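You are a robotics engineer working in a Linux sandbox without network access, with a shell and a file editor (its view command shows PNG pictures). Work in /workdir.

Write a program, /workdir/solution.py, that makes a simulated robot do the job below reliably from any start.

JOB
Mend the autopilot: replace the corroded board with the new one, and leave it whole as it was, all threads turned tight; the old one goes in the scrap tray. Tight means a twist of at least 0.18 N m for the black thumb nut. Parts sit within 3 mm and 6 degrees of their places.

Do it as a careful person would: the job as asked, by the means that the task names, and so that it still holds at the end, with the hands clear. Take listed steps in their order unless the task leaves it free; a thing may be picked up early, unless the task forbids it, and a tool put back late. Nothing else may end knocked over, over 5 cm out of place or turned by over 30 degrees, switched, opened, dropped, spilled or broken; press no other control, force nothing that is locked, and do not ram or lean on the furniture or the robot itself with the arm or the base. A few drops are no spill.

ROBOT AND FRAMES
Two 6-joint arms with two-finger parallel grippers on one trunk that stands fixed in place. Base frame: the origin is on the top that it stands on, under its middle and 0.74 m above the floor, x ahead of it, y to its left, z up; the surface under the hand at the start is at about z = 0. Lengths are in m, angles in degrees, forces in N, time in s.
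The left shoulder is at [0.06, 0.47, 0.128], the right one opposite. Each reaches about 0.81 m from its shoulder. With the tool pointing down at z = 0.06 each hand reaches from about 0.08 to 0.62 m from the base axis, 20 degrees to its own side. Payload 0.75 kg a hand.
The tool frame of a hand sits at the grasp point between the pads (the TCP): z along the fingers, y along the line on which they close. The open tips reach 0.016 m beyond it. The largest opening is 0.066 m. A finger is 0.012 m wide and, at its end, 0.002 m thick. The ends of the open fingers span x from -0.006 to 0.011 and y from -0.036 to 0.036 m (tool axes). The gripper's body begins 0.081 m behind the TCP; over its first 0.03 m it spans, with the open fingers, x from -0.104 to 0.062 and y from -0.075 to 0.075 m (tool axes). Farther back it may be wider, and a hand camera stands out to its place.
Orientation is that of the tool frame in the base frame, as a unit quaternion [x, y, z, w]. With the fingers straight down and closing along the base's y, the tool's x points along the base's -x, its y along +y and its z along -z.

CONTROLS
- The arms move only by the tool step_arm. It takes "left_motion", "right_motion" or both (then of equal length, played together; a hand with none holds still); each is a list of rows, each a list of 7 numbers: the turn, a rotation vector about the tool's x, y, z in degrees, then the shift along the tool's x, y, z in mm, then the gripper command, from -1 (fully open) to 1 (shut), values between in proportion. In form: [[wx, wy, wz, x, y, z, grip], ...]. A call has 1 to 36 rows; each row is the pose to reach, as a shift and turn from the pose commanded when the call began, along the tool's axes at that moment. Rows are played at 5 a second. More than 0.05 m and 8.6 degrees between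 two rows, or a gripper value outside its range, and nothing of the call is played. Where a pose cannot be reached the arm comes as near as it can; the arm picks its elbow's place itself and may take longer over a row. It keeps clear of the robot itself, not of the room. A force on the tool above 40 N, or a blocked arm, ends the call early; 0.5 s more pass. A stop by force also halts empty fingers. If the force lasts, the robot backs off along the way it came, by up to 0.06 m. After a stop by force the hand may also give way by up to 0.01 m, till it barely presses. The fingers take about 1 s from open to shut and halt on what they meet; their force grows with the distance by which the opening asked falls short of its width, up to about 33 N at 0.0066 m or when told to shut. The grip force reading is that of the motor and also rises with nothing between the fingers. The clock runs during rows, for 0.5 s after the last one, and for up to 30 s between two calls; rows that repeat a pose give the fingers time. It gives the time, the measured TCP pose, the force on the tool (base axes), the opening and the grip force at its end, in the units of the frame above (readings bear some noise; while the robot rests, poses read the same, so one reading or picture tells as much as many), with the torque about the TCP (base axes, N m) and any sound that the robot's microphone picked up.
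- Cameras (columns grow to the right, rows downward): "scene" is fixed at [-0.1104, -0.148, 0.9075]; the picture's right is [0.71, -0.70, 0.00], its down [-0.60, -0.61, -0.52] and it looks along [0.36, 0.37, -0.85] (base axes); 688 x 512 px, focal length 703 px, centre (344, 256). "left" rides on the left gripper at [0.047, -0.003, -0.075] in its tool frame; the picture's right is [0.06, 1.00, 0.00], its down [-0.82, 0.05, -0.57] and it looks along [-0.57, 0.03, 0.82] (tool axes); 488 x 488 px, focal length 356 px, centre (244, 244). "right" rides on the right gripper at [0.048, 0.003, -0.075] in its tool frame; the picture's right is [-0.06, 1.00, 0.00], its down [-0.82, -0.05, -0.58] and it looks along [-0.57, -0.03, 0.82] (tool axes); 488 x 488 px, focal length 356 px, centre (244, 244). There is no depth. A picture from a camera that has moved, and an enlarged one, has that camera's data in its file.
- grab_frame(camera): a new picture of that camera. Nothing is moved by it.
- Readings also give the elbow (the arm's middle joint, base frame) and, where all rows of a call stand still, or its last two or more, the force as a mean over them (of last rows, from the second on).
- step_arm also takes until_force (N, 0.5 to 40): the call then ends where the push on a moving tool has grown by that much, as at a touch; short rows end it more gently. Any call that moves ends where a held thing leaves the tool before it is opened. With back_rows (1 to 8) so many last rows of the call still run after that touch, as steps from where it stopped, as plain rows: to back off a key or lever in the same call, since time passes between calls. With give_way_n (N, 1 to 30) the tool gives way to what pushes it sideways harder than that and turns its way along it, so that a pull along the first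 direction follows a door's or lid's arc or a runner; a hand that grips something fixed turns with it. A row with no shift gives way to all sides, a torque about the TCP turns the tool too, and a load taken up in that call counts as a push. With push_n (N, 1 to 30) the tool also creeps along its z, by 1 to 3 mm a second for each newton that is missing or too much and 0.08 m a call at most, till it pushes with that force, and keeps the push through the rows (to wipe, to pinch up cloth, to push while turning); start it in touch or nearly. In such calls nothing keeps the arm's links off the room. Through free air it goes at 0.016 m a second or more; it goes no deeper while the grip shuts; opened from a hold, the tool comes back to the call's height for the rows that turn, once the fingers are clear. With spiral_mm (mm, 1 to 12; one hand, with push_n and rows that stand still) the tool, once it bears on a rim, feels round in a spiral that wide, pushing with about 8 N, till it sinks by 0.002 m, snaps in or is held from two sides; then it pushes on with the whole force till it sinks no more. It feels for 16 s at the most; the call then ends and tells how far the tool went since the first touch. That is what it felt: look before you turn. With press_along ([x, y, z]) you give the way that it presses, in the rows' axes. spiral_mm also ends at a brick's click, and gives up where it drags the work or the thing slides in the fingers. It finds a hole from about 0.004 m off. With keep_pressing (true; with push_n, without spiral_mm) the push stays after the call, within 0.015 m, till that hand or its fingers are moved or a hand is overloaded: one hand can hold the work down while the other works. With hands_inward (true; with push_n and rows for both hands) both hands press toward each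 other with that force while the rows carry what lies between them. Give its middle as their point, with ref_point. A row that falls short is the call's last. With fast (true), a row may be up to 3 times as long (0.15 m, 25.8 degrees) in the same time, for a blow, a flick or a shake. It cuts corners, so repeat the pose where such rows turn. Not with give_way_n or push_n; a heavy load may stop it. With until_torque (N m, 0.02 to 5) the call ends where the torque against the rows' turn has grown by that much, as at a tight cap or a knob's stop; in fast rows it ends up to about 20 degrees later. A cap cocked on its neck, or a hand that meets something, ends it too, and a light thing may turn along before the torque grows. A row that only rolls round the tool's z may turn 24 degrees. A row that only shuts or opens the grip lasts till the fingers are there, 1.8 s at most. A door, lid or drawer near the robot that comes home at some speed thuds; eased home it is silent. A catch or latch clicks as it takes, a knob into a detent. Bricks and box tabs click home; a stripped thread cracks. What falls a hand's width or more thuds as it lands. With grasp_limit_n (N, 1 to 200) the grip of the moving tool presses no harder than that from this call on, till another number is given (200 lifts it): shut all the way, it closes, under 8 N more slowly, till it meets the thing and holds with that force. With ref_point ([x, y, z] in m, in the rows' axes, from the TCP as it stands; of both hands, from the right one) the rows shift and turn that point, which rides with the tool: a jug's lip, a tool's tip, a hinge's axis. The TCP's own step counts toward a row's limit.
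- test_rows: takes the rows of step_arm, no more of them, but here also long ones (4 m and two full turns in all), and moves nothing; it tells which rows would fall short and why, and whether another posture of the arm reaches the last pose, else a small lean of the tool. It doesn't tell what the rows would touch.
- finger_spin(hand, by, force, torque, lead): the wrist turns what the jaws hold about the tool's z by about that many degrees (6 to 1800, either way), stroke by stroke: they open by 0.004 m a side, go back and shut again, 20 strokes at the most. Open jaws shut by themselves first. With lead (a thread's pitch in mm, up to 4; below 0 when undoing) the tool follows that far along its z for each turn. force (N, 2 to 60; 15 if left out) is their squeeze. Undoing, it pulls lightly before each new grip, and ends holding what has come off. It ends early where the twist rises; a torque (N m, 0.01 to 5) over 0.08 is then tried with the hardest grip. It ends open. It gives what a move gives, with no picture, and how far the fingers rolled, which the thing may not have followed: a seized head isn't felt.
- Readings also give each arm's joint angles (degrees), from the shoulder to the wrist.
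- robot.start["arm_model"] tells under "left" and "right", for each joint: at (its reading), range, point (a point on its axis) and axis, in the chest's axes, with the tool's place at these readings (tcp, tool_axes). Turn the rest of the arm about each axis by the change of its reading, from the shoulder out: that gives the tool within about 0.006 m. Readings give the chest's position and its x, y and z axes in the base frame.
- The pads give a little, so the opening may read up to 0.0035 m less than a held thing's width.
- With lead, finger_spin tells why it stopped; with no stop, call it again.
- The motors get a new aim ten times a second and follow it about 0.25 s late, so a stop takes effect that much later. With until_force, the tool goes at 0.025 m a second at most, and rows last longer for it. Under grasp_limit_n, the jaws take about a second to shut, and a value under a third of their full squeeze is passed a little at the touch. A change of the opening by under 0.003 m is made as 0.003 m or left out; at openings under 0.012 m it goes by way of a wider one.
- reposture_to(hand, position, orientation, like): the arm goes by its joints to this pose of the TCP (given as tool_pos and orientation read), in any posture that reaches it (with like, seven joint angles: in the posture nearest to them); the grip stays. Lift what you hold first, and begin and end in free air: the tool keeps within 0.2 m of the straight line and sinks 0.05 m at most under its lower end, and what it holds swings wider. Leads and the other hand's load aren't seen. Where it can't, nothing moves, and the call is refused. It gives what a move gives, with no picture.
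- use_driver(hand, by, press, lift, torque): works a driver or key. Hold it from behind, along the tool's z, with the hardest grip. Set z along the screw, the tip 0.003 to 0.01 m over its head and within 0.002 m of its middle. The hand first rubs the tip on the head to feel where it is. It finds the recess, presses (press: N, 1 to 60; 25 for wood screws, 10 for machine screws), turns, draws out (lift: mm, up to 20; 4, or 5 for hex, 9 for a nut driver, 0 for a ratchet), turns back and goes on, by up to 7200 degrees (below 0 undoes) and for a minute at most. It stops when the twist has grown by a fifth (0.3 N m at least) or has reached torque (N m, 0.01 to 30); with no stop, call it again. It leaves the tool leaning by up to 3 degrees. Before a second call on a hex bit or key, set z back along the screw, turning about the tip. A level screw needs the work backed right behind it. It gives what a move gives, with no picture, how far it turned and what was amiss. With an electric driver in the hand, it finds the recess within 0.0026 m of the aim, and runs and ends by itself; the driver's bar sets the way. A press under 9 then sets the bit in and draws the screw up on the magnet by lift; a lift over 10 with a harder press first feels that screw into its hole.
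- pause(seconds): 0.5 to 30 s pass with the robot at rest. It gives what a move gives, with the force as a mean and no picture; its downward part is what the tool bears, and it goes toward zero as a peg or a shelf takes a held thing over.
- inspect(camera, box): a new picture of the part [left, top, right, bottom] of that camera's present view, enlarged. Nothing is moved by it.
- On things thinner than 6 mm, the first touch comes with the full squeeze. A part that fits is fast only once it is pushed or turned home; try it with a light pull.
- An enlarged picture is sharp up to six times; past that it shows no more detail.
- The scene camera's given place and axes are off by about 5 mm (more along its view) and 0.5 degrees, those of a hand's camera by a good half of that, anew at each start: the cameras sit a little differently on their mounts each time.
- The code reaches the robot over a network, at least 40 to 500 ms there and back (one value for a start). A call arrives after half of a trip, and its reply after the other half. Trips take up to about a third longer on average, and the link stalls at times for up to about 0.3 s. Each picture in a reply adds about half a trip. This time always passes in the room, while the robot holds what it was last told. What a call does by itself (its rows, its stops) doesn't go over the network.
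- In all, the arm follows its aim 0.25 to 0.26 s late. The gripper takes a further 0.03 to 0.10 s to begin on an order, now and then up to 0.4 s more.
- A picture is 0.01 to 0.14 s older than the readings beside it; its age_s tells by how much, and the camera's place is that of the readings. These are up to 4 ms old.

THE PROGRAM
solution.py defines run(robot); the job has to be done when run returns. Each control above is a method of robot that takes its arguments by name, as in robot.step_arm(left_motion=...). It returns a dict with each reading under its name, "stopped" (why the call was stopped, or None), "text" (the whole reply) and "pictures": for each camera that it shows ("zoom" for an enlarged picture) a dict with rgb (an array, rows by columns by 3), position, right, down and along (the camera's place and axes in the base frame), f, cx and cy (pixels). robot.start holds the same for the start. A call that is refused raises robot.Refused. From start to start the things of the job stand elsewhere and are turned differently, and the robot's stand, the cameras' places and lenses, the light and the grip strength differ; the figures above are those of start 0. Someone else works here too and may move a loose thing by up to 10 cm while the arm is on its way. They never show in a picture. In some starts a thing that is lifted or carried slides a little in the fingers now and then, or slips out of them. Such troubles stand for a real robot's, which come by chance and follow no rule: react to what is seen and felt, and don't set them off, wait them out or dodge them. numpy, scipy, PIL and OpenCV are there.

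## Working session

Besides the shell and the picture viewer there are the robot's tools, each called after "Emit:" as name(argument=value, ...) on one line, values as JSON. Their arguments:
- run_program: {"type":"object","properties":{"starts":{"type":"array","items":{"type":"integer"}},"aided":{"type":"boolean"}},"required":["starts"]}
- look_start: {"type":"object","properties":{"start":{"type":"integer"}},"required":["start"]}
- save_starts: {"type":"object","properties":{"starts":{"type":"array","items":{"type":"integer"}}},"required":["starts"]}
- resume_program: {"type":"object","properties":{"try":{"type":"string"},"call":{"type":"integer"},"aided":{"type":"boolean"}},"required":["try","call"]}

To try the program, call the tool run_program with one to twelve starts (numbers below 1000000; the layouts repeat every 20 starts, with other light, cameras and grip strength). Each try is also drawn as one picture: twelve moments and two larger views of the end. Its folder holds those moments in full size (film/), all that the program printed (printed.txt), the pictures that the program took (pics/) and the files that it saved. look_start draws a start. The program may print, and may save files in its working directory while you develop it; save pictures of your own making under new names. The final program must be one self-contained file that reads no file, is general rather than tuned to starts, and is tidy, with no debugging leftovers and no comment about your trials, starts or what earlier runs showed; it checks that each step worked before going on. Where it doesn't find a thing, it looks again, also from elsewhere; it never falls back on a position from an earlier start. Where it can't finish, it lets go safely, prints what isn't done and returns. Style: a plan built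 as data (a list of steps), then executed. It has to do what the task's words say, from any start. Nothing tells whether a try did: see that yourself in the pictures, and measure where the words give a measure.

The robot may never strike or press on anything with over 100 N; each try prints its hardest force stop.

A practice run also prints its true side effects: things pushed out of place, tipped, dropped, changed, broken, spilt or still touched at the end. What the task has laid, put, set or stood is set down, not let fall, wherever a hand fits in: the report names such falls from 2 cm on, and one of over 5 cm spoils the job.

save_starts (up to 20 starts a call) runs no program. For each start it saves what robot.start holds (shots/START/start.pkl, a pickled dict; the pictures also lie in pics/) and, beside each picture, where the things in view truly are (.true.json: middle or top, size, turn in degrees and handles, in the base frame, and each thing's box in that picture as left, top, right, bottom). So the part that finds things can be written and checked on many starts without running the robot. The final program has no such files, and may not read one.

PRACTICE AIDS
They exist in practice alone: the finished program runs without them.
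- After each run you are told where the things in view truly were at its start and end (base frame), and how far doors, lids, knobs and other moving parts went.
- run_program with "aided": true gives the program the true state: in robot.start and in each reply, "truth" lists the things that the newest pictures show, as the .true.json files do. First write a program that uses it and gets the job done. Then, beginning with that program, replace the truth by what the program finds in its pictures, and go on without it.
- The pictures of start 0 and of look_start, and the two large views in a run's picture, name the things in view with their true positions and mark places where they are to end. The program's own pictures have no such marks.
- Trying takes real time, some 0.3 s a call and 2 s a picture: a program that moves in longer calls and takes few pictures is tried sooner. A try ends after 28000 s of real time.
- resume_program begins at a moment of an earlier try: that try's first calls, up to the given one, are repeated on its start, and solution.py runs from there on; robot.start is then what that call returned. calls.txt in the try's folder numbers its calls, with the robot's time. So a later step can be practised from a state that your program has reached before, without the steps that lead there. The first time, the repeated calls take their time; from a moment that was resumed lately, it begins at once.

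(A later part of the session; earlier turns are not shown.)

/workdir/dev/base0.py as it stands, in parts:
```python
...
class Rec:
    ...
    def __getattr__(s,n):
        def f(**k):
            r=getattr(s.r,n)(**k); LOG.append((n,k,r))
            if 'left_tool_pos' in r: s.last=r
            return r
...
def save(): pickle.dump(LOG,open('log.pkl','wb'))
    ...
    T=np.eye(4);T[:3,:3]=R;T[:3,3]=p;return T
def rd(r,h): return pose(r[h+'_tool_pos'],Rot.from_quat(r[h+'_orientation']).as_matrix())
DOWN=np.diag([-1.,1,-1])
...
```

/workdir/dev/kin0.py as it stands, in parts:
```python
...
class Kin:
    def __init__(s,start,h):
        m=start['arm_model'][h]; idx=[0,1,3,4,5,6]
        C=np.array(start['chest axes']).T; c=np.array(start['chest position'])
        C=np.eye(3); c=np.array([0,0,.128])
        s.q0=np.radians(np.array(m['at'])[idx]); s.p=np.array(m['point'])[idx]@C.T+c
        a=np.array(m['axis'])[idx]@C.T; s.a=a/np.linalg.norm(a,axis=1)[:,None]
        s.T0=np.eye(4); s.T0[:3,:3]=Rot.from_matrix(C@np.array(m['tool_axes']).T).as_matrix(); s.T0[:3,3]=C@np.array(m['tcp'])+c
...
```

View /tmp/m.png

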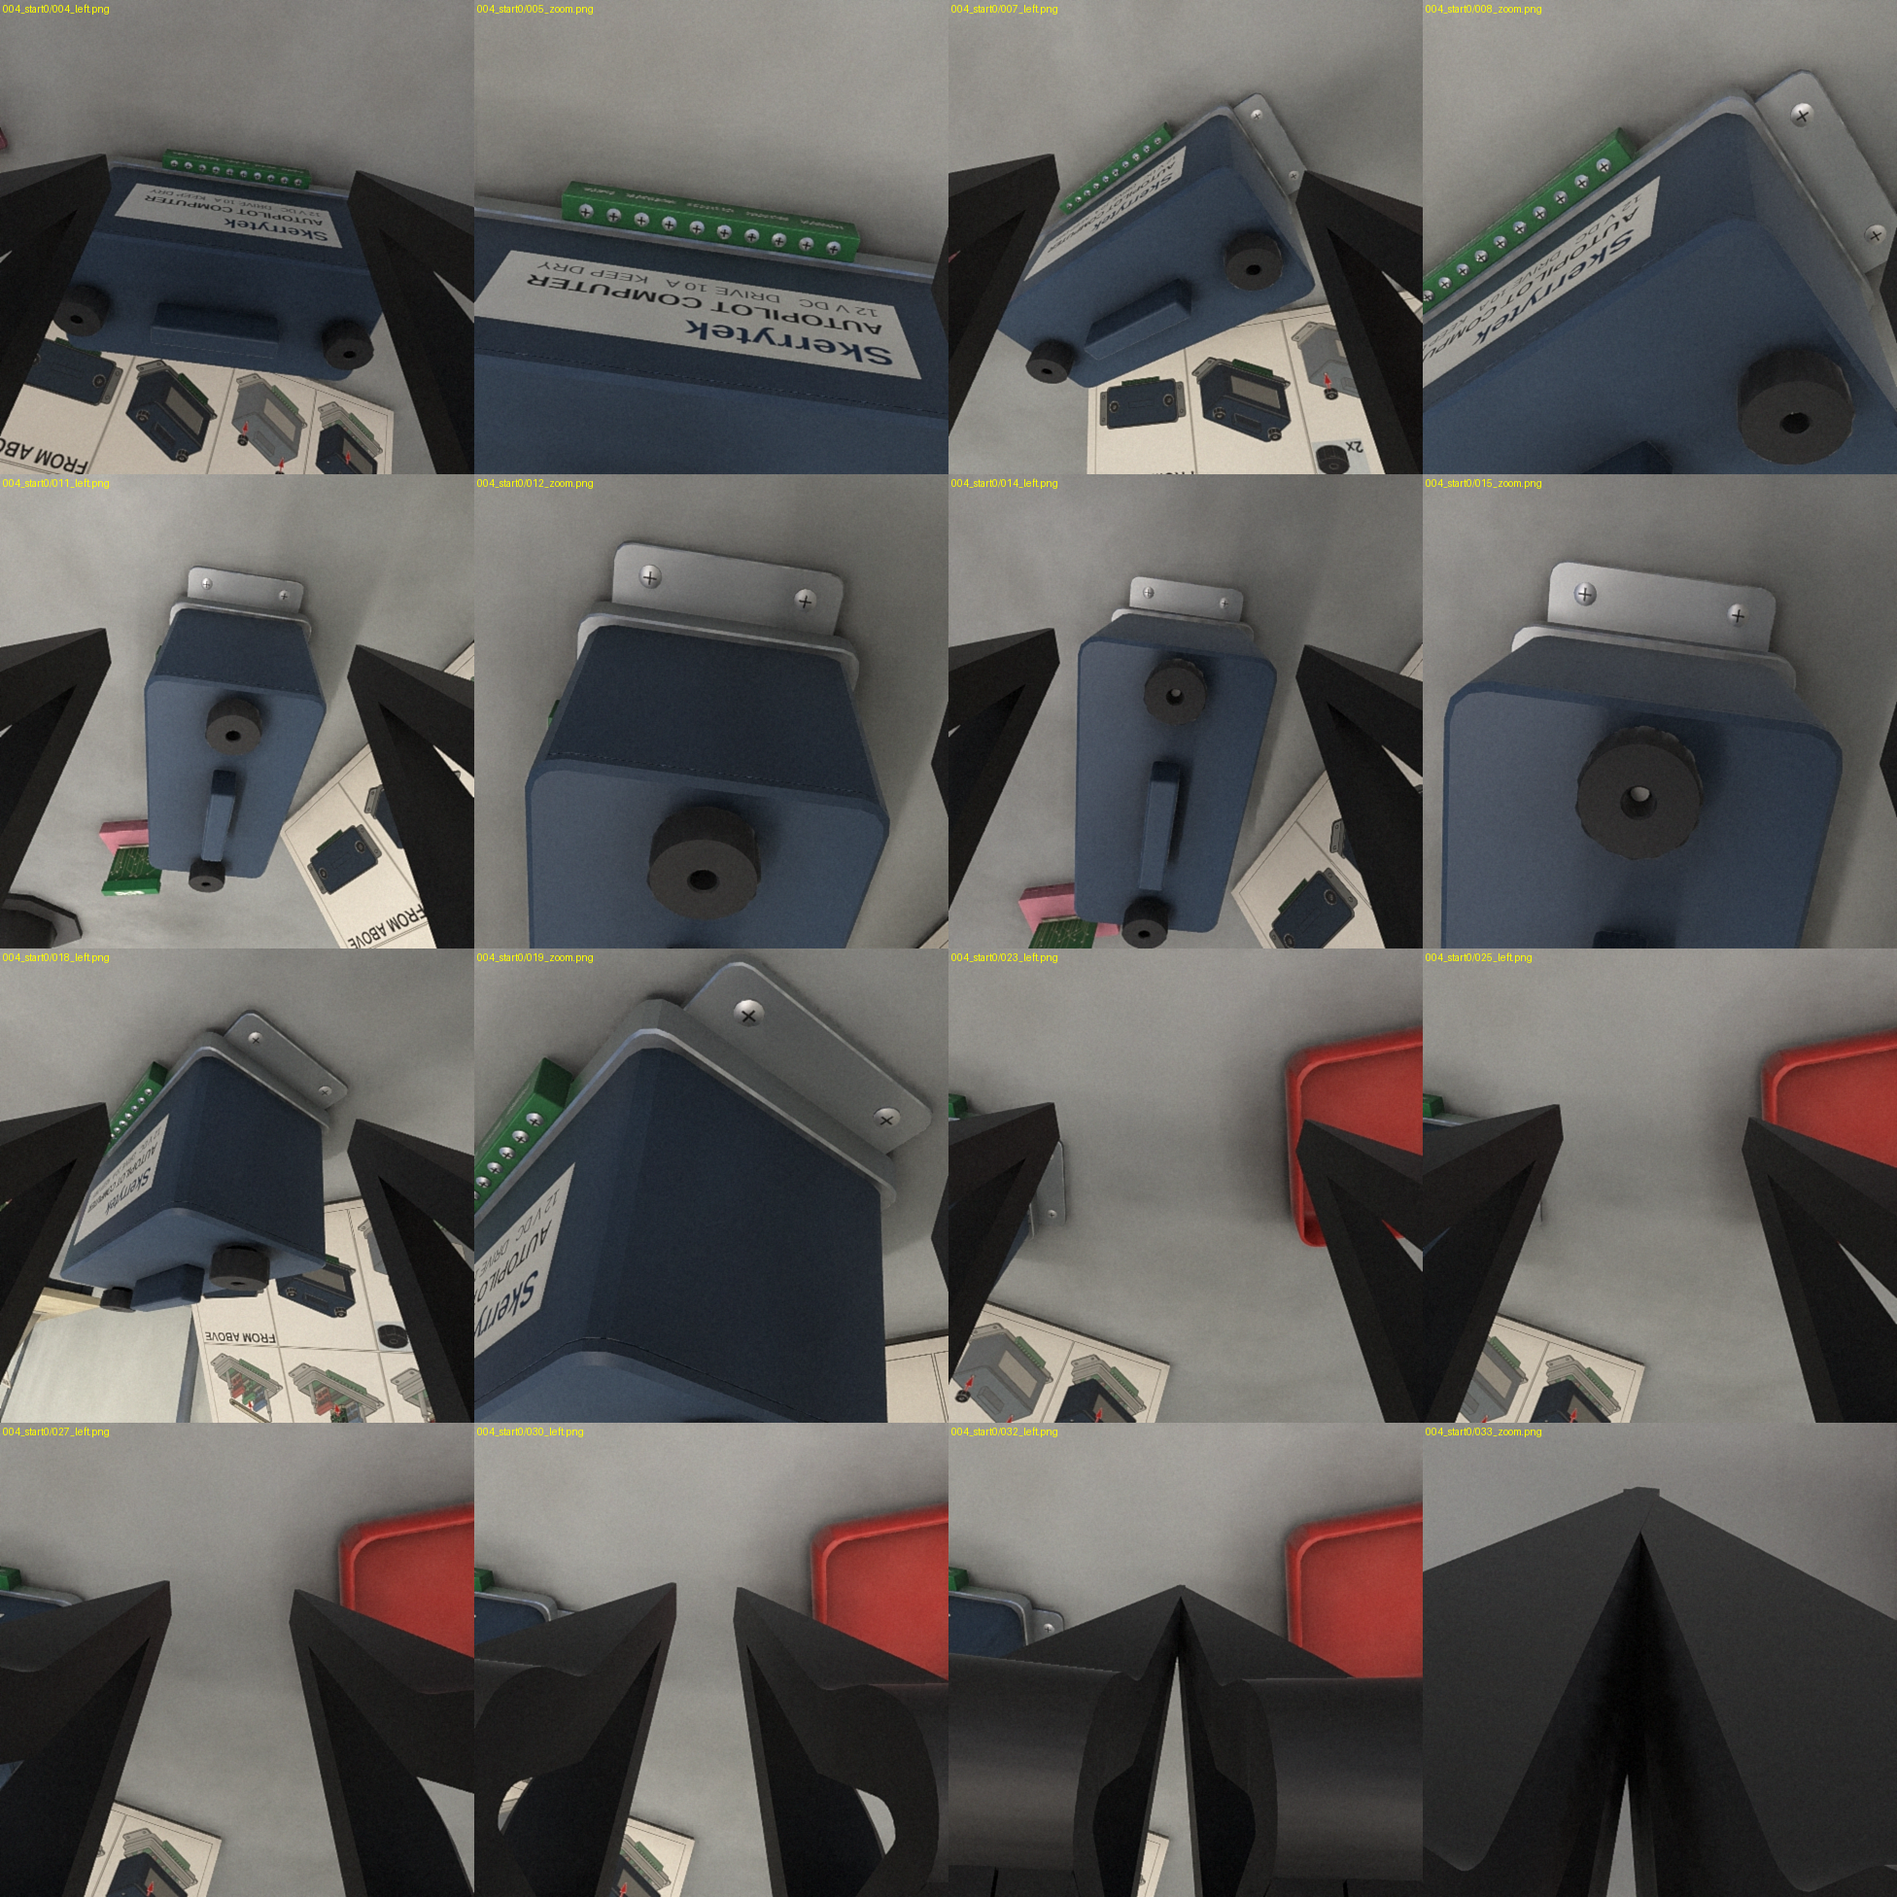

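```bash
cd /workdir; mkdir -p src; cat > src/a_geom.py <<'EOF'
import cv2
import numpy as np
from scipy.spatial.transform import Rotation

# ---------------------------------------------------------------- geometry (mm, degrees)

HANDS = ("left", "right")
UP = np.array([0.0, 0.0, 1.0])
inv = np.linalg.inv
norm = np.linalg.norm


def unit(v):
    return np.asarray(v, float) / norm(v, axis=-1, keepdims=True)


def pose(place=(0, 0, 0), turn=(0, 0, 0)):
    """A rigid pose from a place and a rotation vector or matrix."""
    T = np.eye(4)
    T[:3, 3] = place
    T[:3, :3] = turn if np.ndim(turn) == 2 else Rotation.from_rotvec(turn, degrees=True).as_matrix()
    return T


def shift(x=0.0, y=0.0, z=0.0):
    return pose((x, y, z))


def turn(x=0.0, y=0.0, z=0.0):
    return pose(turn=(x, y, z))


def rotvec(T):
    return Rotation.from_matrix(T[:3, :3]).as_rotvec(degrees=True)


def apply(T, points):
    return np.asarray(points, float) @ T[:3, :3].T + T[:3, 3]


def gap(A, B):
    """The shift and the turn, in base axes, that take pose A to pose B."""
    return np.r_[B[:3, 3] - A[:3, 3], rotvec(B @ inv(A))]


def nudge(T, d):
    """Pose T shifted by d[:3] and turned about its own origin by d[3:], in base axes."""
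    return pose(T[:3, 3] + d[:3], pose(turn=d[3:])[:3, :3] @ T[:3, :3])


def yaw_of(T):
    return np.degrees(np.arctan2(T[1, 0] - T[0, 1], T[0, 0] + T[1, 1]))


def tilt_of(T):
    return np.degrees(np.arccos(np.clip(T[2, 2], -1, 1)))


def wrap(angle, period=360.0):
    return (angle + period / 2) % period - period / 2
EOF
cat > src/b_shapes.py <<'EOF'


# ---------------------------------------------------------------- shapes

def rounded(width, length, radius, steps=3):
    """The corners of a rectangle with rounded corners, counter-clockwise."""
    if radius <= 0:
        return np.array([[1, 1], [-1, 1], [-1, -1], [1, -1]]) * [width / 2, length / 2]
    corners = []
    for k, centre in enumerate(rounded(width - 2 * radius, length - 2 * radius, 0)):
        a = (k + np.linspace(0, 1, steps + 1)) * np.pi / 2
        corners.append(centre + radius * np.c_[np.cos(a), np.sin(a)])
    return np.vstack(corners)


def circle(radius, steps=24):
    a = np.arange(steps) * 2 * np.pi / steps
    return radius * np.c_[np.cos(a), np.sin(a)]


def ring(outline, z, at=(0, 0)):
    return np.c_[outline + at, np.full(len(outline), float(z))]


class Shape:
    """Convex solids that hide what lies behind them, and the edges that show in a picture."""

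    def __init__(self):
        self.solids = []
        self.edges = np.zeros((0, 4, 3))
        self.crease = np.zeros(0)
        self.outline = np.zeros(0)

    def _add_edges(self, start, end, first, second, crease, outline):
        rows = np.stack(np.broadcast_arrays(start, end, first, second), axis=1)
        self.edges = np.concatenate([self.edges, rows])
        self.crease = np.r_[self.crease, np.broadcast_to(crease, len(rows))]
        self.outline = np.r_[self.outline, np.broadcast_to(outline, len(rows))]

    def solid(self, rings, crease=0.5, outline=1.0, hides=True):
        """A stack of rings; crease and outline weigh its inner edges and its silhouette."""
        rings = np.array(rings, float)
        after = np.roll(rings, -1, axis=1)
        sides = unit(np.cross(after[:-1] - rings[:-1], rings[1:] - rings[:-1]))
        axis = unit(np.cross(rings[0, 1] - rings[0, 0], rings[0, 2] - rings[0, 1]))
        faces = [-axis, *sides, axis]
        for k in range(len(rings)):
            sharp = np.sum(faces[k] * faces[k + 1], axis=-1) < 0.8
            self._add_edges(rings[k], after[k], faces[k], faces[k + 1], crease * sharp, outline)
        for k, side in enumerate(sides):
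            before = np.roll(side, 1, axis=0)
            sharp = np.sum(side * before, axis=-1) < 0.5
            self._add_edges(rings[k], rings[k + 1], side, before, crease * sharp, outline)
        if hides:
            normals = np.vstack([-axis, axis, *sides])
            self.solids.append((normals, (rings.reshape(-1, 3) @ normals.T).max(axis=0)))
        return self

    def block(self, width, length, low, high, radius=0.0, bevel=0.0, at=(0, 0), **weights):
        rings = [ring(rounded(width, length, radius), z, at) for z in (low, high - bevel)]
        if bevel:
            inner = rounded(width - 2 * bevel, length - 2 * bevel, max(radius - bevel, 0.1 * radius))
            rings.append(ring(inner, high, at))
        return self.solid(rings, **weights)

    def rod(self, radius, low, high, bevel=0.0, at=(0, 0), **weights):
        rings = [ring(circle(radius), z, at) for z in (low, high - bevel)]
        if bevel:
            rings.append(ring(circle(radius - bevel), high, at))
        return self.solid(rings, **weights)

    def mark(self, points, normal, weight=1.0, closed=True):
        """A line drawn on a face: the border of a label, the rim of a hole."""
        points = np.array(points, float)
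        ends = np.roll(points, -1, axis=0) if closed else points[1:]
        self._add_edges(points[:len(ends)], ends, normal, normal, weight, 0.0)
        return self

    def hidden(self, eye, points, grow=-0.2):
        """Which points the solids hide from the eye; all in the shape's own frame."""
        out = np.zeros(len(points), bool)
        rays = points - eye
        for normals, reach in self.solids:
            room = reach + grow - normals @ eye
            slope = rays @ normals.T
            with np.errstate(divide="ignore", invalid="ignore"):
                t = room / slope
            enter = np.where(slope < 0, t, 0.0).max(axis=1)
            leave = np.where(slope >= 0, t, 1.0).min(axis=1)
            out |= enter < np.minimum(leave, 1.0)
        return out
EOF
cat > src/c_view.py <<'EOF'


# ---------------------------------------------------------------- pictures

class View:
    """A picture with its lens and its camera's pose."""

    def __init__(self, picture):
        self.rgb = np.asarray(picture["rgb"], np.uint8)
        self.f = float(picture["f"])
        self.centre = np.array([picture["cx"], picture["cy"]], float) - 0.5
        axes = np.c_[picture["right"], picture["down"], picture["along"]]
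        self.pose = pose(np.array(picture["position"]) * 1000, Rotation.from_matrix(axes).as_matrix())
        self.size = np.array(self.rgb.shape[1::-1])
        self.tone = np.log(self.rgb.astype(np.float32) + 24.0)
        self.blockers = []

    def project(self, points):
        local = apply(inv(self.pose), points)
        return local[..., :2] / np.maximum(local[..., 2:], 1.0) * self.f + self.centre

    def rays(self, pixels):
        flat = (np.atleast_2d(pixels) - self.centre) / self.f
        return unit(np.c_[flat, np.ones(len(flat))]) @ self.pose[:3, :3].T

    def on_level(self, pixels, z):
        """Where the pixels' rays meet the level z."""
        rays, eye = self.rays(pixels), self.pose[:3, 3]
        return eye + rays * ((z - eye[2]) / np.minimum(rays[:, 2:], -1e-3))

    def sees(self, points, scene=(), border=3):
        """Which points lie in the picture, hidden neither by the fingers nor by the scene."""
        pixels, eye = self.project(points), self.pose[:3, 3]
        ok = np.all((pixels > border) & (pixels < self.size - 1 - border), axis=1)
        ok &= (points - eye) @ self.pose[:3, 2] > 10
        for shape, T in [*[(s, self.pose @ L) for s, L in self.blockers], *scene]:
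            back = inv(T)
            ok[ok] = ~shape.hidden(apply(back, eye), apply(back, points[ok]))
        return ok

    def edge_points(self, shape, T, scene=(), spacing=5.0):
        """Points on the shape's visible edges: edge, part of the way along it, weight."""
        eye = apply(inv(T), self.pose[:3, 3])
        start, end, first, second = shape.edges.transpose(1, 0, 2)
        toward = unit(eye - (start + end) / 2)
        a, b = np.sum(first * toward, axis=1), np.sum(second * toward, axis=1)
        weight = np.where(a * b < 0, shape.outline, shape.crease * (np.minimum(a, b) > 0.1))
        pixels = norm(self.project(apply(T, end)) - self.project(apply(T, start)), axis=1)
        total = np.r_[0, np.cumsum(np.minimum(pixels, 1500) * (weight > 0))]
        marks = np.arange(spacing / 2, total[-1], spacing)
        edge = np.searchsorted(total, marks) - 1
        part = (marks - total[edge]) / (total[edge + 1] - total[edge])
        points = start[edge] + (end - start)[edge] * part[:, None]
        ok = self.sees(apply(T, points), [(shape, T), *scene])
        return edge[ok], part[ok], weight[edge[ok]]

    def contour(self, shape, T, scene=(), spacing=5.0):
        """The visible edges as points in the shape's frame, normals in the picture and weights."""
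        edge, part, weight = self.edge_points(shape, T, scene, spacing)
        start, way = shape.edges[edge, 0], shape.edges[edge, 1] - shape.edges[edge, 0]
        points = start + way * part[:, None]
        along = self.project(apply(T, points + 1e-3 * way)) - self.project(apply(T, points))
        along /= norm(along, axis=1, keepdims=True) + 1e-12
        return points, np.c_[-along[:, 1], along[:, 0]], weight

    def steps(self, pixels, normals, reach):
        """Along each normal: the offsets of the colour steps within reach, and their strengths."""
        offsets = np.arange(-reach - 3, reach + 3.01, 0.5)
        along = np.c_[normals[:, 1], -normals[:, 0]]
        profile = 0
        for side in (-2, -1, 0, 1, 2):
            grid = ((pixels + side * along)[:, None] + offsets[:, None] * normals[:, None]).astype(np.float32)
            profile = profile + cv2.remap(self.tone, grid[..., 0], grid[..., 1], cv2.INTER_LINEAR,
                                          borderMode=cv2.BORDER_REPLICATE) / 5
        kernel = np.arange(-5, 6) * np.exp(-np.arange(-5, 6) ** 2 / 6.0)
        kernel = (kernel / kernel[kernel > 0].sum()).astype(np.float32)
        strength = norm(cv2.filter2D(profile, -1, kernel[None]), axis=2)[:, 5:-5]
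        low, mid, high = strength[:, :-2], strength[:, 1:-1], strength[:, 2:]
        peak = (mid > low) & (mid >= high)
        fine = 0.25 * (low - high) / np.minimum(low - 2 * mid + high, -1e-9)
        return offsets[6:-6] + fine * peak, mid * peak
EOF
cat > dev/calib.py <<'EOF'
import sys,os,pickle,json,glob
_src=''.join(open(f).read() for f in sorted(glob.glob('/workdir/src/[a-e]_*.py')))
exec(_src)
from PIL import Image
np.set_printoptions(precision=2,suppress=True,linewidth=200)
def loadlog(run): return pickle.load(open(glob.glob(f'/workdir/runs/{run}*/log.pkl')[0],'rb'))
def loadpic(f):
    d=json.load(open(f[:-4]+'.json'));d['rgb']=np.array(Image.open(f).convert('RGB'));return d
def toolpose(r,h): return pose(np.array(r[h+'_tool_pos'])*1000,Rotation.from_quat(r[h+'_orientation']).as_matrix())
def draw(v,scene,S=2,gain=1.0):
    im=cv2.resize(np.clip(v.rgb*float(gain),0,255).astype(np.uint8),None,fx=S,fy=S,interpolation=cv2.INTER_CUBIC)
    for i,(s,T) in enumerate(scene):
        p,n,w=v.contour(s,T,[x for j,x in enumerate(scene) if j!=i],spacing=4)
        for u,ww in zip(v.project(apply(T,p)),w):
            cv2.circle(im,tuple(np.round(((u+.5)*S-.5)*16).astype(int)),12,(255,255,0) if ww>=1 else (255,0,255),-1,cv2.LINE_AA,4)
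    return im
def tile(ims,out='/tmp/m.png',cols=2):
    h=max(i.shape[0] for i in ims);w=max(i.shape[1] for i in ims)
    W=np.zeros((h*((len(ims)+cols-1)//cols),w*cols,3),np.uint8)
    for k,i in enumerate(ims): W[h*(k//cols):h*(k//cols)+i.shape[0],w*(k%cols):w*(k%cols)+i.shape[1]]=i
    Image.fromarray(W).save(out)
def ortho(v,T,ax,level,ur,vr,S=5,gain=1.5,grid=10):
    """plane ax=level in frame T; remaining axes as (u right, v up)"""
    o=[i for i in range(3) if i!=ax]
    U,V=np.meshgrid(np.arange(ur[0],ur[1],1/S),np.arange(vr[1],vr[0],-1/S))
    P=np.zeros(U.shape+(3,));P[...,ax]=level;P[...,o[0]]=U;P[...,o[1]]=V
    g=v.project(apply(T,P)).astype(np.float32)
    im=np.clip(cv2.remap(v.rgb,g[...,0],g[...,1],cv2.INTER_CUBIC)*float(gain),0,255).astype(np.uint8)
    ov=im.copy()
    for a in range(int(np.ceil(ur[0]/grid))*grid,int(ur[1]),grid):
        x=int(round((a-ur[0])*S));cv2.line(ov,(x,0),(x,im.shape[0]),(255,255,0),1)
    for a in range(int(np.ceil(vr[0]/grid))*grid,int(vr[1]),grid):
        y=int(round((vr[1]-a)*S));cv2.line(ov,(0,y),(im.shape[1],y),(255,255,0),1)
    im=cv2.addWeighted(im,.75,ov,.25,0)
    for a in range(int(np.ceil(ur[0]/grid))*grid,int(ur[1]),grid): cv2.putText(im,str(a),(int((a-ur[0])*S)-8,10),0,.35,(255,255,0))
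    for a in range(int(np.ceil(vr[0]/grid))*grid,int(vr[1]),grid): cv2.putText(im,str(a),(0,int((vr[1]-a)*S)+3),0,.35,(255,255,0))
    return im
def pnp(v,P,U):
    from scipy.optimize import least_squares
    T0=v.pose.copy()
    def f(d):
        v.pose=nudge(T0,d);return np.r_[(v.project(np.array(P,float))-U).ravel(),d*0.02]
    r=least_squares(f,np.zeros(6));f(r.x);return r.x,np.abs(r.fun).max()
def match(v,pix,nrm,reach,thr=0.04):
    off,st=v.steps(pix,nrm,reach)
    sc=np.minimum(st,0.3)*np.exp(-.5*(off/(reach*.6))**2)
    k=sc.argmax(1);i=np.arange(len(k))
    return off[i,k],st[i,k]*(st[i,k]>thr)
def bundle(groups,build,P,free,reaches=(6,4,3,2,2),prior=(0.02,0.02),verbose=True,extra=None):
    """groups: list of lists of views sharing a camera. build(P,gi)->[(shape,T)]"""
    for reach in reaches:
        rowsA=[];rowsb=[];ng=len(groups);stats=[]
        for gi,g in enumerate(groups):
            sc=build(P,gi);pert=[build({**P,k:P[k]+0.01},gi) for k in free]
            for v in g:
                res=[]
                for i,(s,T) in enumerate(sc):
                    oth=[x for j,x in enumerate(sc) if j!=i]
                    e,t,w=v.edge_points(s,T,oth,3)
                    if len(e)==0: continue
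                    pts=lambda s,T:apply(T,s.edges[e,0]+(s.edges[e,1]-s.edges[e,0])*t[:,None])
                    X=pts(s,T);_,n,_=v.contour(s,T,oth,3);u=v.project(X)
                    o,st=match(v,u,n,reach*max(1,(v.f/356)**.5))
                    W=np.sqrt(w*np.minimum(st,.2)/.2/(1+(o/(reach*.25))**2))
                    A=np.zeros((len(e),len(free)+6*ng))
                    for k,ps in enumerate(pert): A[:,k]=((v.project(pts(*ps[i]))-u)*n).sum(1)/.01
                    T0=v.pose
                    for k in range(6):
                        d=np.zeros(6);d[k]=.01;v.pose=nudge(T0,d);A[:,len(free)+6*gi+k]=((v.project(X)-u)*n).sum(1)/.01
                    v.pose=T0
                    rowsA.append(A*W[:,None]);rowsb.append(o*W);res+=list(np.abs(o[st>0]))
                stats.append(np.median(res) if res else -1)
        A=np.vstack(rowsA);b=np.concatenate(rowsb)
        H=A.T@A+np.diag(np.r_[np.full(len(free),1.),np.tile(np.repeat(prior,3),ng)])
        x=np.linalg.solve(H,A.T@b)
        for k,d in zip(free,x):P[k]+=d
        for gi,g in enumerate(groups):
            for v in g:v.pose=nudge(v.pose,x[len(free)+6*gi:][:6])
    if verbose:
        sd=np.sqrt(np.diag(inv(H)))*.5
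        print('med',np.array(stats));print(' '.join(f'{k}={P[k]:.2f}({s:.2f})' for k,s in zip(free,sd)))
    return P
EOF
cat > /tmp/a.py <<'EOF'
exec(open('dev/calib.py').read())
L=loadlog('004')
G=[]
for n,k,r in L:
    if 'left_tool_pos' in r: last=r
    if n=='grab_frame': G.append([View(r['pictures']['left'])]);G[-1][0].tool=toolpose(last,'left');G[-1][0].op=last['left_opening']*1000
    if n=='inspect': G[-1].append(View(r['pictures']['zoom']))
pickle.dump(G,open('/tmp/G4.pkl','wb'))
print(inv(G[0][0].tool)@G[0][0].pose, G[0][1].centre,G[0][1].f)
s=Shape().block(94,188,16,104,10,1.5).block(12,70,104,124,2,1).rod(14,104,120,at=(0,76)).rod(14,104,120,at=(0,-76))
tile([draw(g[0],[(s,shift(360,50,0))],1.5) for g in G[:4]])
EOF
python3 /tmp/a.py
```

```text
[[  0.06  -0.82  -0.58  48.15]
 [  1.     0.05   0.03  -2.6 ]
 [  0.    -0.58   0.82 -74.9 ]
 [  0.     0.     0.     1.  ]] [243.5 367.5] 712.6
```

View /tmp/m.png

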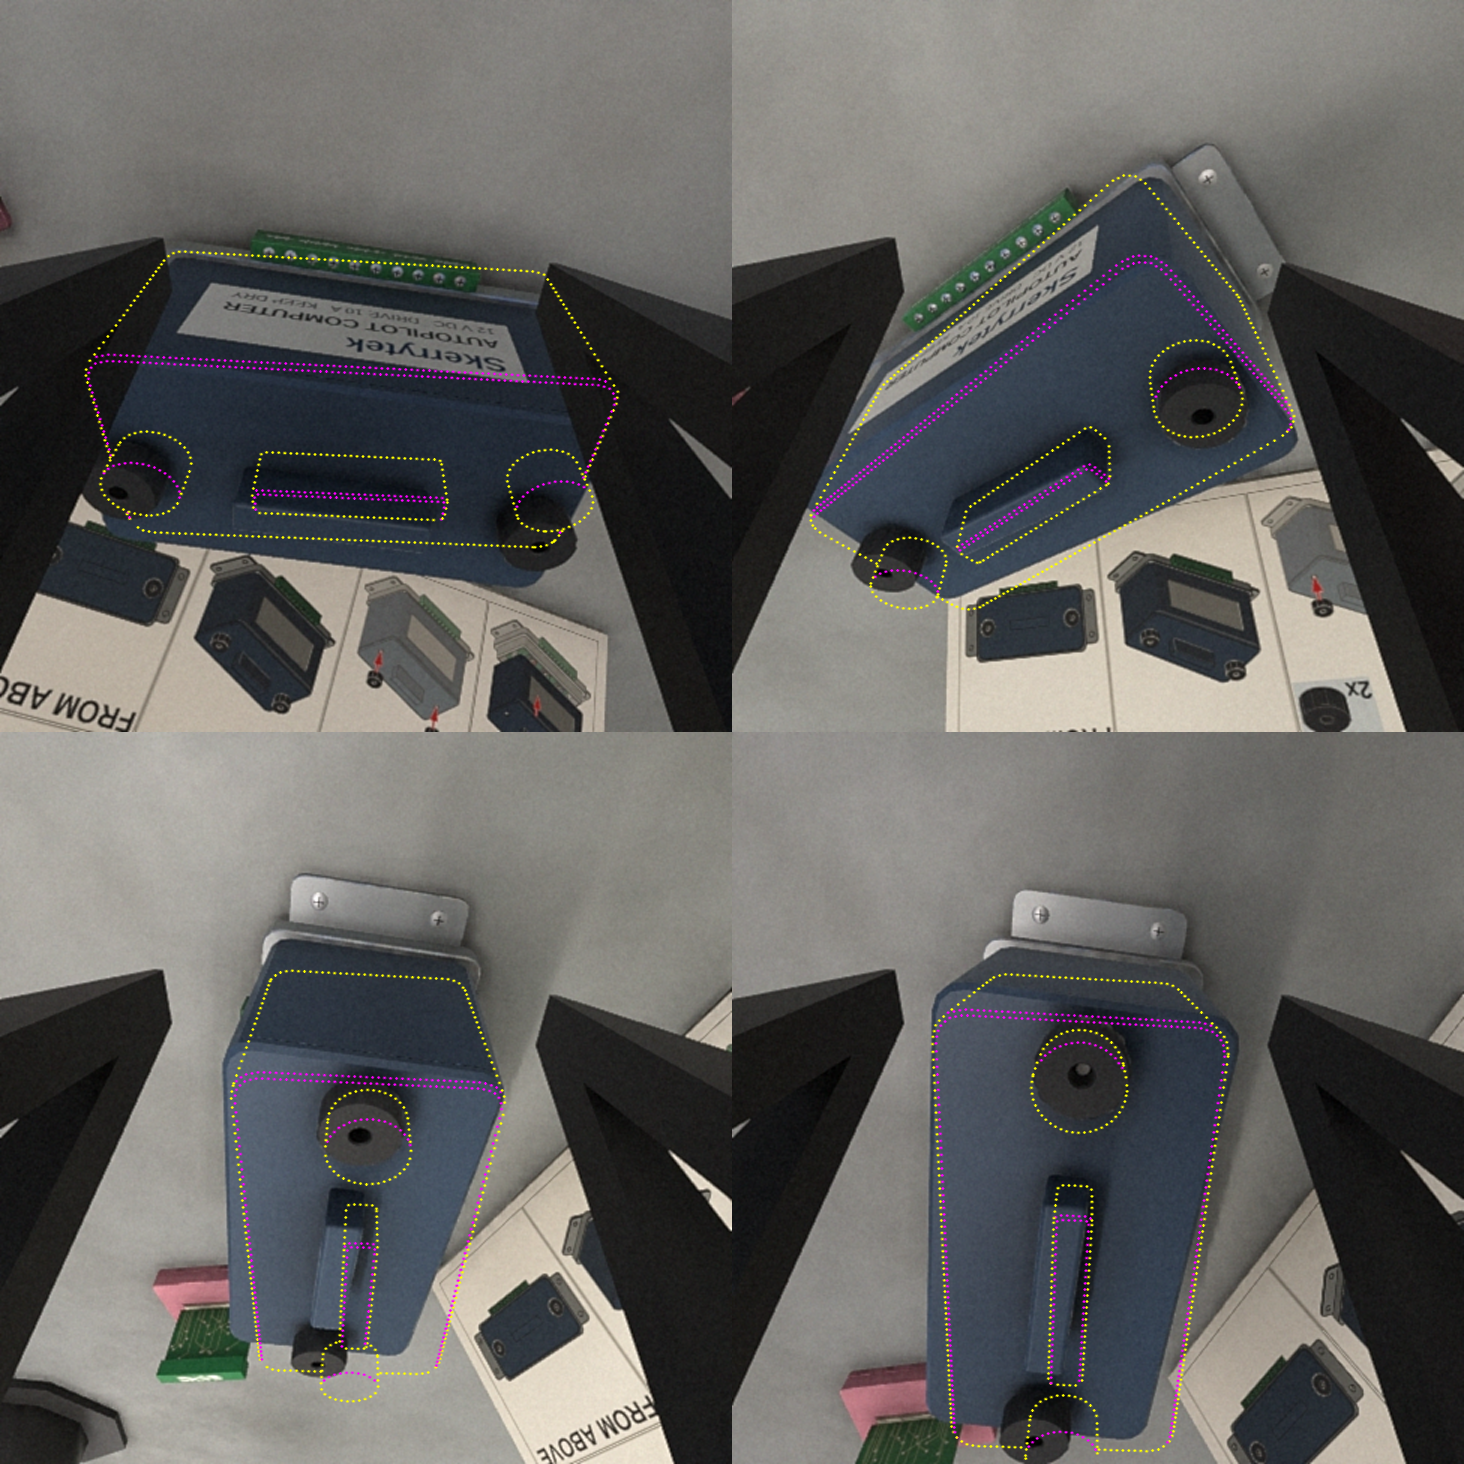

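```bash
cd /workdir; cat > /tmp/a.py <<'EOF'
exec(open('dev/calib.py').read())
G=pickle.load(open('/tmp/G4.pkl','rb'))
ims=[]
for g in G[5:9]:
    v=g[0]
    for sg in (-1,1):
        im=ortho(v,v.tool,1,sg*v.op/2,(-30,40),(-65,25),S=5,gain=2.0)
        ims.append(im)
tile(ims[::2]+ims[1::2],cols=4)
for i in range(6):
    d=pickle.load(open(f'shots/{i}/start.pkl','rb'))
    print([np.r_[(inv(toolpose(d,h))@View(d['pictures'][h]).pose)[:3,3],rotvec(inv(toolpose(d,h))@View(d['pictures'][h]).pose)] for h in HANDS])
for g in G: print(np.r_[(inv(g[0].tool)@g[0].pose)[:3,3],rotvec(inv(g[0].tool)@g[0].pose)])
EOF
python3 /tmp/a.py
```

```text
[array([ 48.16,  -2.19, -75.18, -28.1 , -26.37,  83.7 ]), array([ 46.49,   2.35, -75.81, -26.95, -28.47,  90.26])]
[array([ 47.04,  -2.83, -75.21, -28.1 , -26.52,  83.59]), array([ 48.44,   2.77, -75.68, -26.93, -28.56,  90.17])]
[array([ 47.29,  -3.18, -74.91, -28.09, -26.53,  83.76]), array([ 48.28,   3.21, -75.89, -26.89, -28.47,  90.5 ])]
[array([ 47.24,  -2.87, -75.1 , -28.2 , -26.43,  83.63]), array([ 48.44,   2.02, -75.46, -26.92, -28.43,  90.34])]
[array([ 46.6 ,  -3.09, -75.1 , -28.06, -26.49,  83.59]), array([ 48.73,   2.91, -75.88, -26.86, -28.56,  90.21])]
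[array([ 47.6 ,  -2.74, -75.28, -28.17, -26.57,  83.66]), array([ 46.82,   2.96, -75.57, -26.93, -28.72,  90.16])]
[ 48.15  -2.6  -74.9  -28.13 -26.51  83.56]
[ 48.33  -2.66 -74.86 -28.1  -26.44  83.64]
[ 47.77  -2.85 -75.15 -27.98 -26.46  83.68]
[ 47.75  -3.38 -75.01 -27.96 -26.41  83.6 ]
[ 48.28  -3.51 -75.34 -28.07 -26.34  83.72]
[ 48.31  -2.51 -75.4  -28.1  -26.43  83.69]
[ 47.86  -2.61 -74.99 -28.09 -26.36  83.6 ]
[ 48.07  -2.67 -74.79 -28.21 -26.41  83.7 ]
[ 48.02  -2.37 -75.   -28.16 -26.41  83.69]
[ 48.07  -2.27 -75.   -28.11 -26.39  83.7 ]
```

View /tmp/m.png

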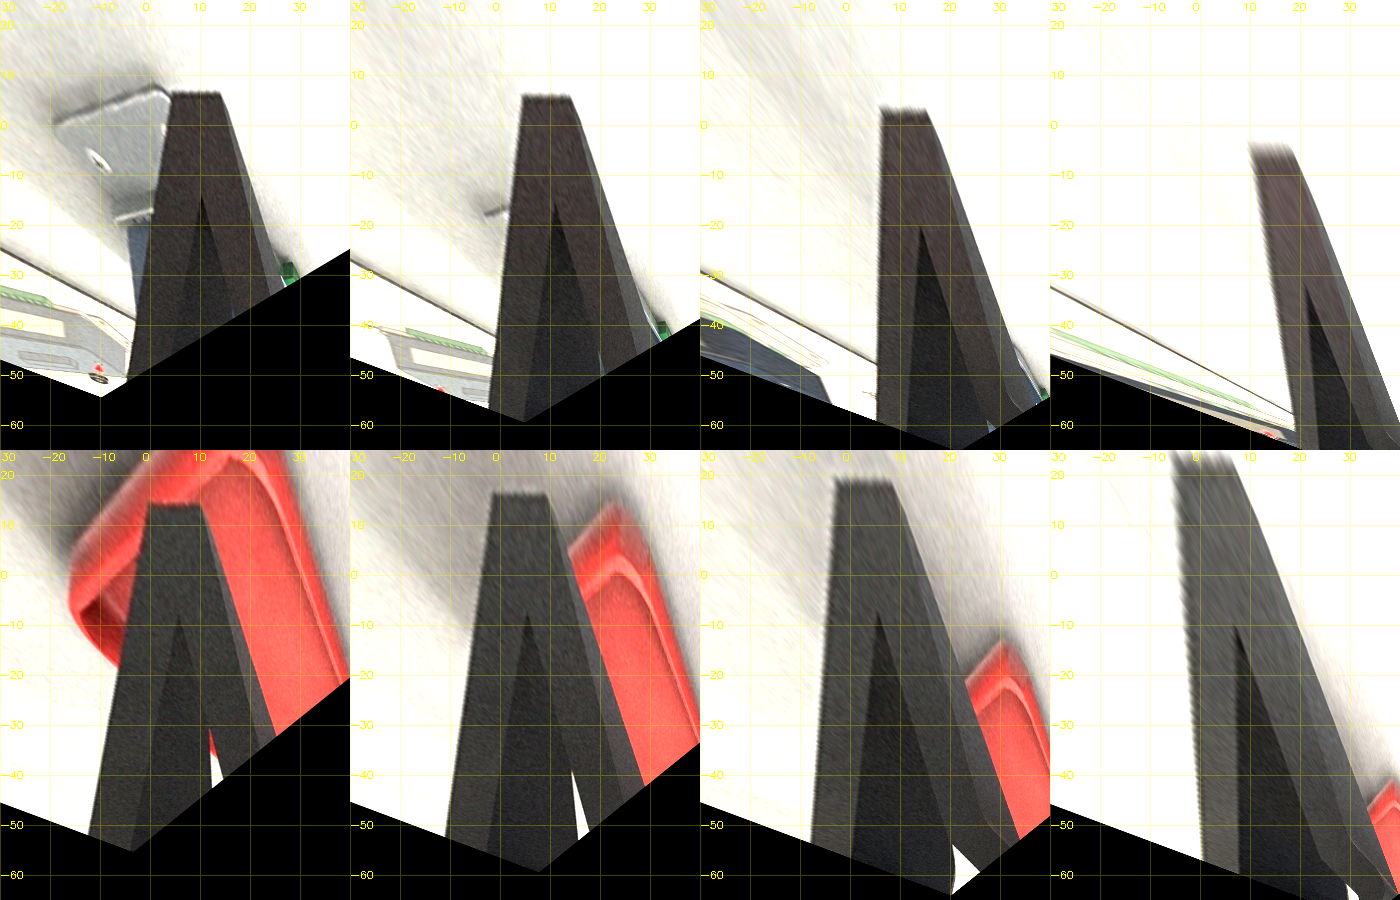

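```bash
cd /workdir; cat >> src/c_view.py <<'EOF'

    def edge_maps(self, blur):
        """For twelve directions, how clearly a colour step runs across each pixel."""
        tone = cv2.GaussianBlur(self.tone, (0, 0), 1.0)
        gx, gy = (cv2.Sobel(tone, -1, dx, 1 - dx, scale=0.35) for dx in (1, 0))
        xx, xy, yy = (cv2.GaussianBlur((a * b).sum(axis=2), (0, 0), 1.0) for a, b in ((gx, gx), (gx, gy), (gy, gy)))
        maps = []
        for angle in np.arange(12) * np.pi / 12:
            c, s = float(np.cos(angle)), float(np.sin(angle))
            across = np.maximum(xx * c * c + 2 * xy * c * s + yy * s * s, 0)
            clear = np.sqrt(across) - 1.5 * np.sqrt(np.maximum(xx + yy - across, 0))
            maps.append(cv2.GaussianBlur(np.clip(clear / 0.15, 0, 1), (0, 0), blur))
        return maps


class Fit:
    """A shape's pose as found in pictures. support is the share of its edges that were seen."""

    def __init__(self, T, support=0.0, count=0, information=np.zeros((6, 6))):
        self.pose, self.support, self.count, self.information = T, support, count, information


def doubt(place, angle, about=(0, 0, 0)):
    """A pose's covariance, from spreads of place and of angle about a point that far from its origin."""
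    lever = np.eye(6)
    lever[:3, 3:] = np.radians(np.cross(np.eye(3), about))
    spread = np.r_[np.broadcast_to(place, 3), np.broadcast_to(angle, 3)]
    return lever @ np.diag(spread ** 2.0) @ lever.T


def flow(view, T, points):
    """The points' pixels, and how these move with the six numbers of a nudge."""
    world = apply(T, points)
    local = apply(inv(view.pose), world)
    lens = np.zeros((len(points), 2, 3))
    lens[:, 0, 0] = lens[:, 1, 1] = 1
    lens[:, :, 2] = -local[:, :2] / local[:, 2:]
    lens = lens * (view.f / local[:, 2])[:, None, None] @ view.pose[:3, :3].T
    return view.project(world), np.dstack([lens, np.radians(np.cross((world - T[:3, 3])[:, None], lens))])


def refine(views, shape, start, prior, covariance, scene=(), reaches=(7, 4, 2.5)):
    """Pulls the shape's edges onto the nearest colour steps in the views."""
    T, belief = start, inv(covariance)
    for reach in reaches:
        slopes, offsets, strengths, weights = [], [], [], []
        for view in views:
            points, normals, weight = view.contour(shape, T, scene, spacing=4.0)
            if len(points) == 0:
                continue
            grain = np.sqrt(view.f / views[0].f)
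            pixels, jacobian = flow(view, T, points)
            offset, strength = view.steps(pixels, normals, reach * grain)
            best = np.argsort(-strength, axis=1)[:, :3]
            slopes.append(np.einsum("ni,nij->nj", normals, jacobian) / grain)
            offsets.append(np.take_along_axis(offset, best, 1) / grain)
            strengths.append(np.take_along_axis(strength, best, 1))
            weights.append(weight)
        if sum(map(len, weights)) < 12:
            return Fit(start)
        slope, offset, strength, weight = map(np.concatenate, (slopes, offsets, strengths, weights))
        clear = np.clip((strength - 0.04) / 0.14, 0, 1)
        drift, d, rows = gap(prior, T), np.zeros(6), np.arange(len(weight))
        for width in reach * np.array([0.7, 0.5, 0.4, 0.3, 0.25, 0.25]):
            miss = offset - (slope @ d)[:, None]
            trust = clear * (strength / (strength.max(axis=1, keepdims=True) + 1e-9)) / (1 + (miss / width) ** 2) ** 2
            pick = trust.argmax(axis=1)
            w = weight * trust[rows, pick] / max(1.0, width) ** 2
            information = (slope * w[:, None]).T @ slope
            d = np.linalg.solve(information + belief, (slope * w[:, None]).T @ offset[rows, pick] - belief @ drift)
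        T = nudge(T, d)
    seen = (clear * np.exp(-(miss / 1.2) ** 2)).max(axis=1)
    return Fit(T, float(weight @ seen / weight.sum()), float(weight @ seen), information)


def guesses(view, shape, prior, covariance, scene=(), keep=3):
    """The poses within the prior's spread at which the shape's edges meet most colour steps."""
    points, _, weight = view.contour(shape, prior, scene, spacing=7.0)
    if len(points) < 10:
        return [prior]
    root = np.linalg.cholesky(covariance)
    _, jacobian = flow(view, prior, points)
    mean = jacobian.mean(axis=0) @ root
    radius = int(np.clip(2.5 * norm(mean, 2), 4, 70))
    _, size, ways = np.linalg.svd((jacobian @ root - mean).reshape(-1, 6) / np.sqrt(len(points)), full_matrices=False)
    counts = np.minimum((2.2 * size[:3] / 3.0 + 0.5).astype(int), (7, 3, 2))
    grids = [np.arange(-n, n + 1) * 2.2 / (n + 0.5) for n in counts]
    maps = [np.pad(m, 3 * radius) for m in view.edge_maps(1.5)]
    found = []
    for steps in np.stack(np.meshgrid(*grids), axis=-1).reshape(-1, 3):
        d = steps @ ways[:3]
        d -= np.linalg.pinv(mean, rcond=0.05) @ mean @ d
        T = nudge(prior, root @ d)
        points, normals, weight = view.contour(shape, T, scene, spacing=7.0)
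        if len(points) < 10:
            continue
        bins = np.round(np.arctan2(normals[:, 1], normals[:, 0]) / np.pi * 12).astype(int) % 12
        score = np.zeros((2 * radius + 1,) * 2, np.float32)
        for (u, v), k, w in zip(np.round(view.project(apply(T, points))).astype(int) + 2 * radius, bins, weight):
            score += np.float32(w) * maps[k][v:v + len(score), u:u + len(score)]
        v, u = np.unravel_index(score.argmax(), score.shape)
        found.append((score.max() / np.sqrt(weight.sum()), T, points, np.array([u, v]) - radius))
    poses = []
    for _, T, points, slide in sorted(found, key=lambda item: -item[0])[:keep]:
        goal = view.project(apply(T, points)) + slide
        for _ in range(3):
            pixels, jacobian = flow(view, T, points)
            A = jacobian.reshape(-1, 6) / np.sqrt(len(points))
            b = (goal - pixels).ravel() / np.sqrt(len(points))
            T = nudge(T, np.linalg.solve(A.T @ A + inv(covariance), A.T @ b - inv(covariance) @ gap(prior, T)))
        poses.append(T)
    return poses or [prior]


def locate(views, shape, prior, covariance, scene=()):
    """The best fit of the shape near the prior."""
    starts = [prior, *guesses(views[0], shape, prior, covariance, scene)]
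    best = max((refine(views[:1], shape, T, prior, covariance, scene) for T in starts),
               key=lambda fit: fit.count * fit.support)
    return refine(views, shape, best.pose, prior, covariance, scene, reaches=(4, 2.5, 2))
EOF
cat > /tmp/a.py <<'EOF'
exec(open('dev/calib.py').read())
G=pickle.load(open('/tmp/G4.pkl','rb'))
P=dict(zt=13,xa=-4,xb=7,y0=0,th=2,xa2=-16,xb2=19,y1=2,y2=24)
def fingers(P,op):
    s=Shape()
    for sg in (-1,1):
        def r(z,xa,xb,ya,yb): return ring(rounded(xb-xa,yb-ya,0),z,((xa+xb)/2,sg*(op/2+(ya+yb)/2)))
        s.solid([r(-50,P['xa2'],P['xb2'],P['y1'],P['y2']),r(P['zt'],P['xa'],P['xb'],P['y0'],P['y0']+P['th'])],crease=0)
    return s
groups=[];ops=[];hs=[]
def loc(v,T,op):
    v.pose=inv(T)@v.pose;v.given=v.pose.copy()
    f=locate([v],fingers(P,op),np.eye(4),doubt(3,.5,v.pose[:3,3]));v.pose=inv(f.pose)@v.pose
    return f
for i in range(20):
    d=pickle.load(open(f'shots/{i}/start.pkl','rb'))
    for h in HANDS:
        v=View(d['pictures'][h]);f=loc(v,toolpose(d,h),66);groups.append([v]);ops.append(66);hs.append(h)
for g in G[5:8]:
    v=g[0];loc(v,v.tool,v.op);groups.append([v]);ops.append(v.op)
bundle(groups,lambda P,gi:[(fingers(P,ops[gi]),np.eye(4))],P,['xa','xa2','xb2','y1','y2'],reaches=(14,10,6,4,3),prior=(.1,10))
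tile([draw(groups[i][0],[(fingers(P,ops[i]),np.eye(4))],1,1.5) for i in (0,1,2,3,4,5,40,41,42)],cols=3)
for g in groups[:12]+groups[-3:]: print(gap(g[0].given,g[0].pose))
pickle.dump((groups,ops,P),open('/tmp/fing.pkl','wb'))
EOF
time python3 /tmp/a.py
```

```text
med [0.11 0.07 0.11 0.16 0.13 0.09 0.09 0.08 0.12 0.19 0.15 0.07 0.05 0.1  0.07 0.1  0.08 0.08 0.07 0.08 0.07 0.08 0.09 0.12 0.2  0.06 0.1  0.09 0.08 0.08 0.16 0.23 0.11 0.04 0.12 0.07 0.08 0.07 0.1
 0.09 0.11 0.34 0.44]
xa=-2.85(0.01) xa2=-16.01(0.04) xb2=24.86(0.08) y1=2.59(0.02) y2=19.59(0.28)
[-1.68  1.01  3.6   0.23 -2.1  -0.52]
[ 5.69  0.3  -2.65  0.1  -2.05  0.04]
[ 1.83 -0.67 -0.28  0.41 -1.99  0.06]
[-0.94 -2.81  1.4   0.09 -1.98 -0.03]
[ 0.34 -0.02  7.02  0.04 -2.35  0.13]
[ 1.66 -0.74  1.33  0.18 -1.93 -0.24]
[ 1.    1.71  0.8   0.   -1.86 -0.05]
[ 0.03  1.38  0.47 -0.2  -2.13 -0.11]
[ 1.63  4.79  3.45  0.29 -2.32  1.32]
[ 1.04 -1.13  3.51 -0.19 -1.7   0.07]
[ 4.19 -1.88 -5.39  0.2  -1.62 -0.1 ]
[ 6.07 -0.72 -3.35 -0.35 -1.39 -0.06]
[-1.78  1.33  3.69  0.18 -2.03 -0.52]
[-2.61  1.47  3.45  0.25 -1.25 -0.47]
[-4.33  2.11  6.48  0.76 -1.02 -0.43]
real	0m31.811s
user	0m30.950s
sys	0m1.492s
```

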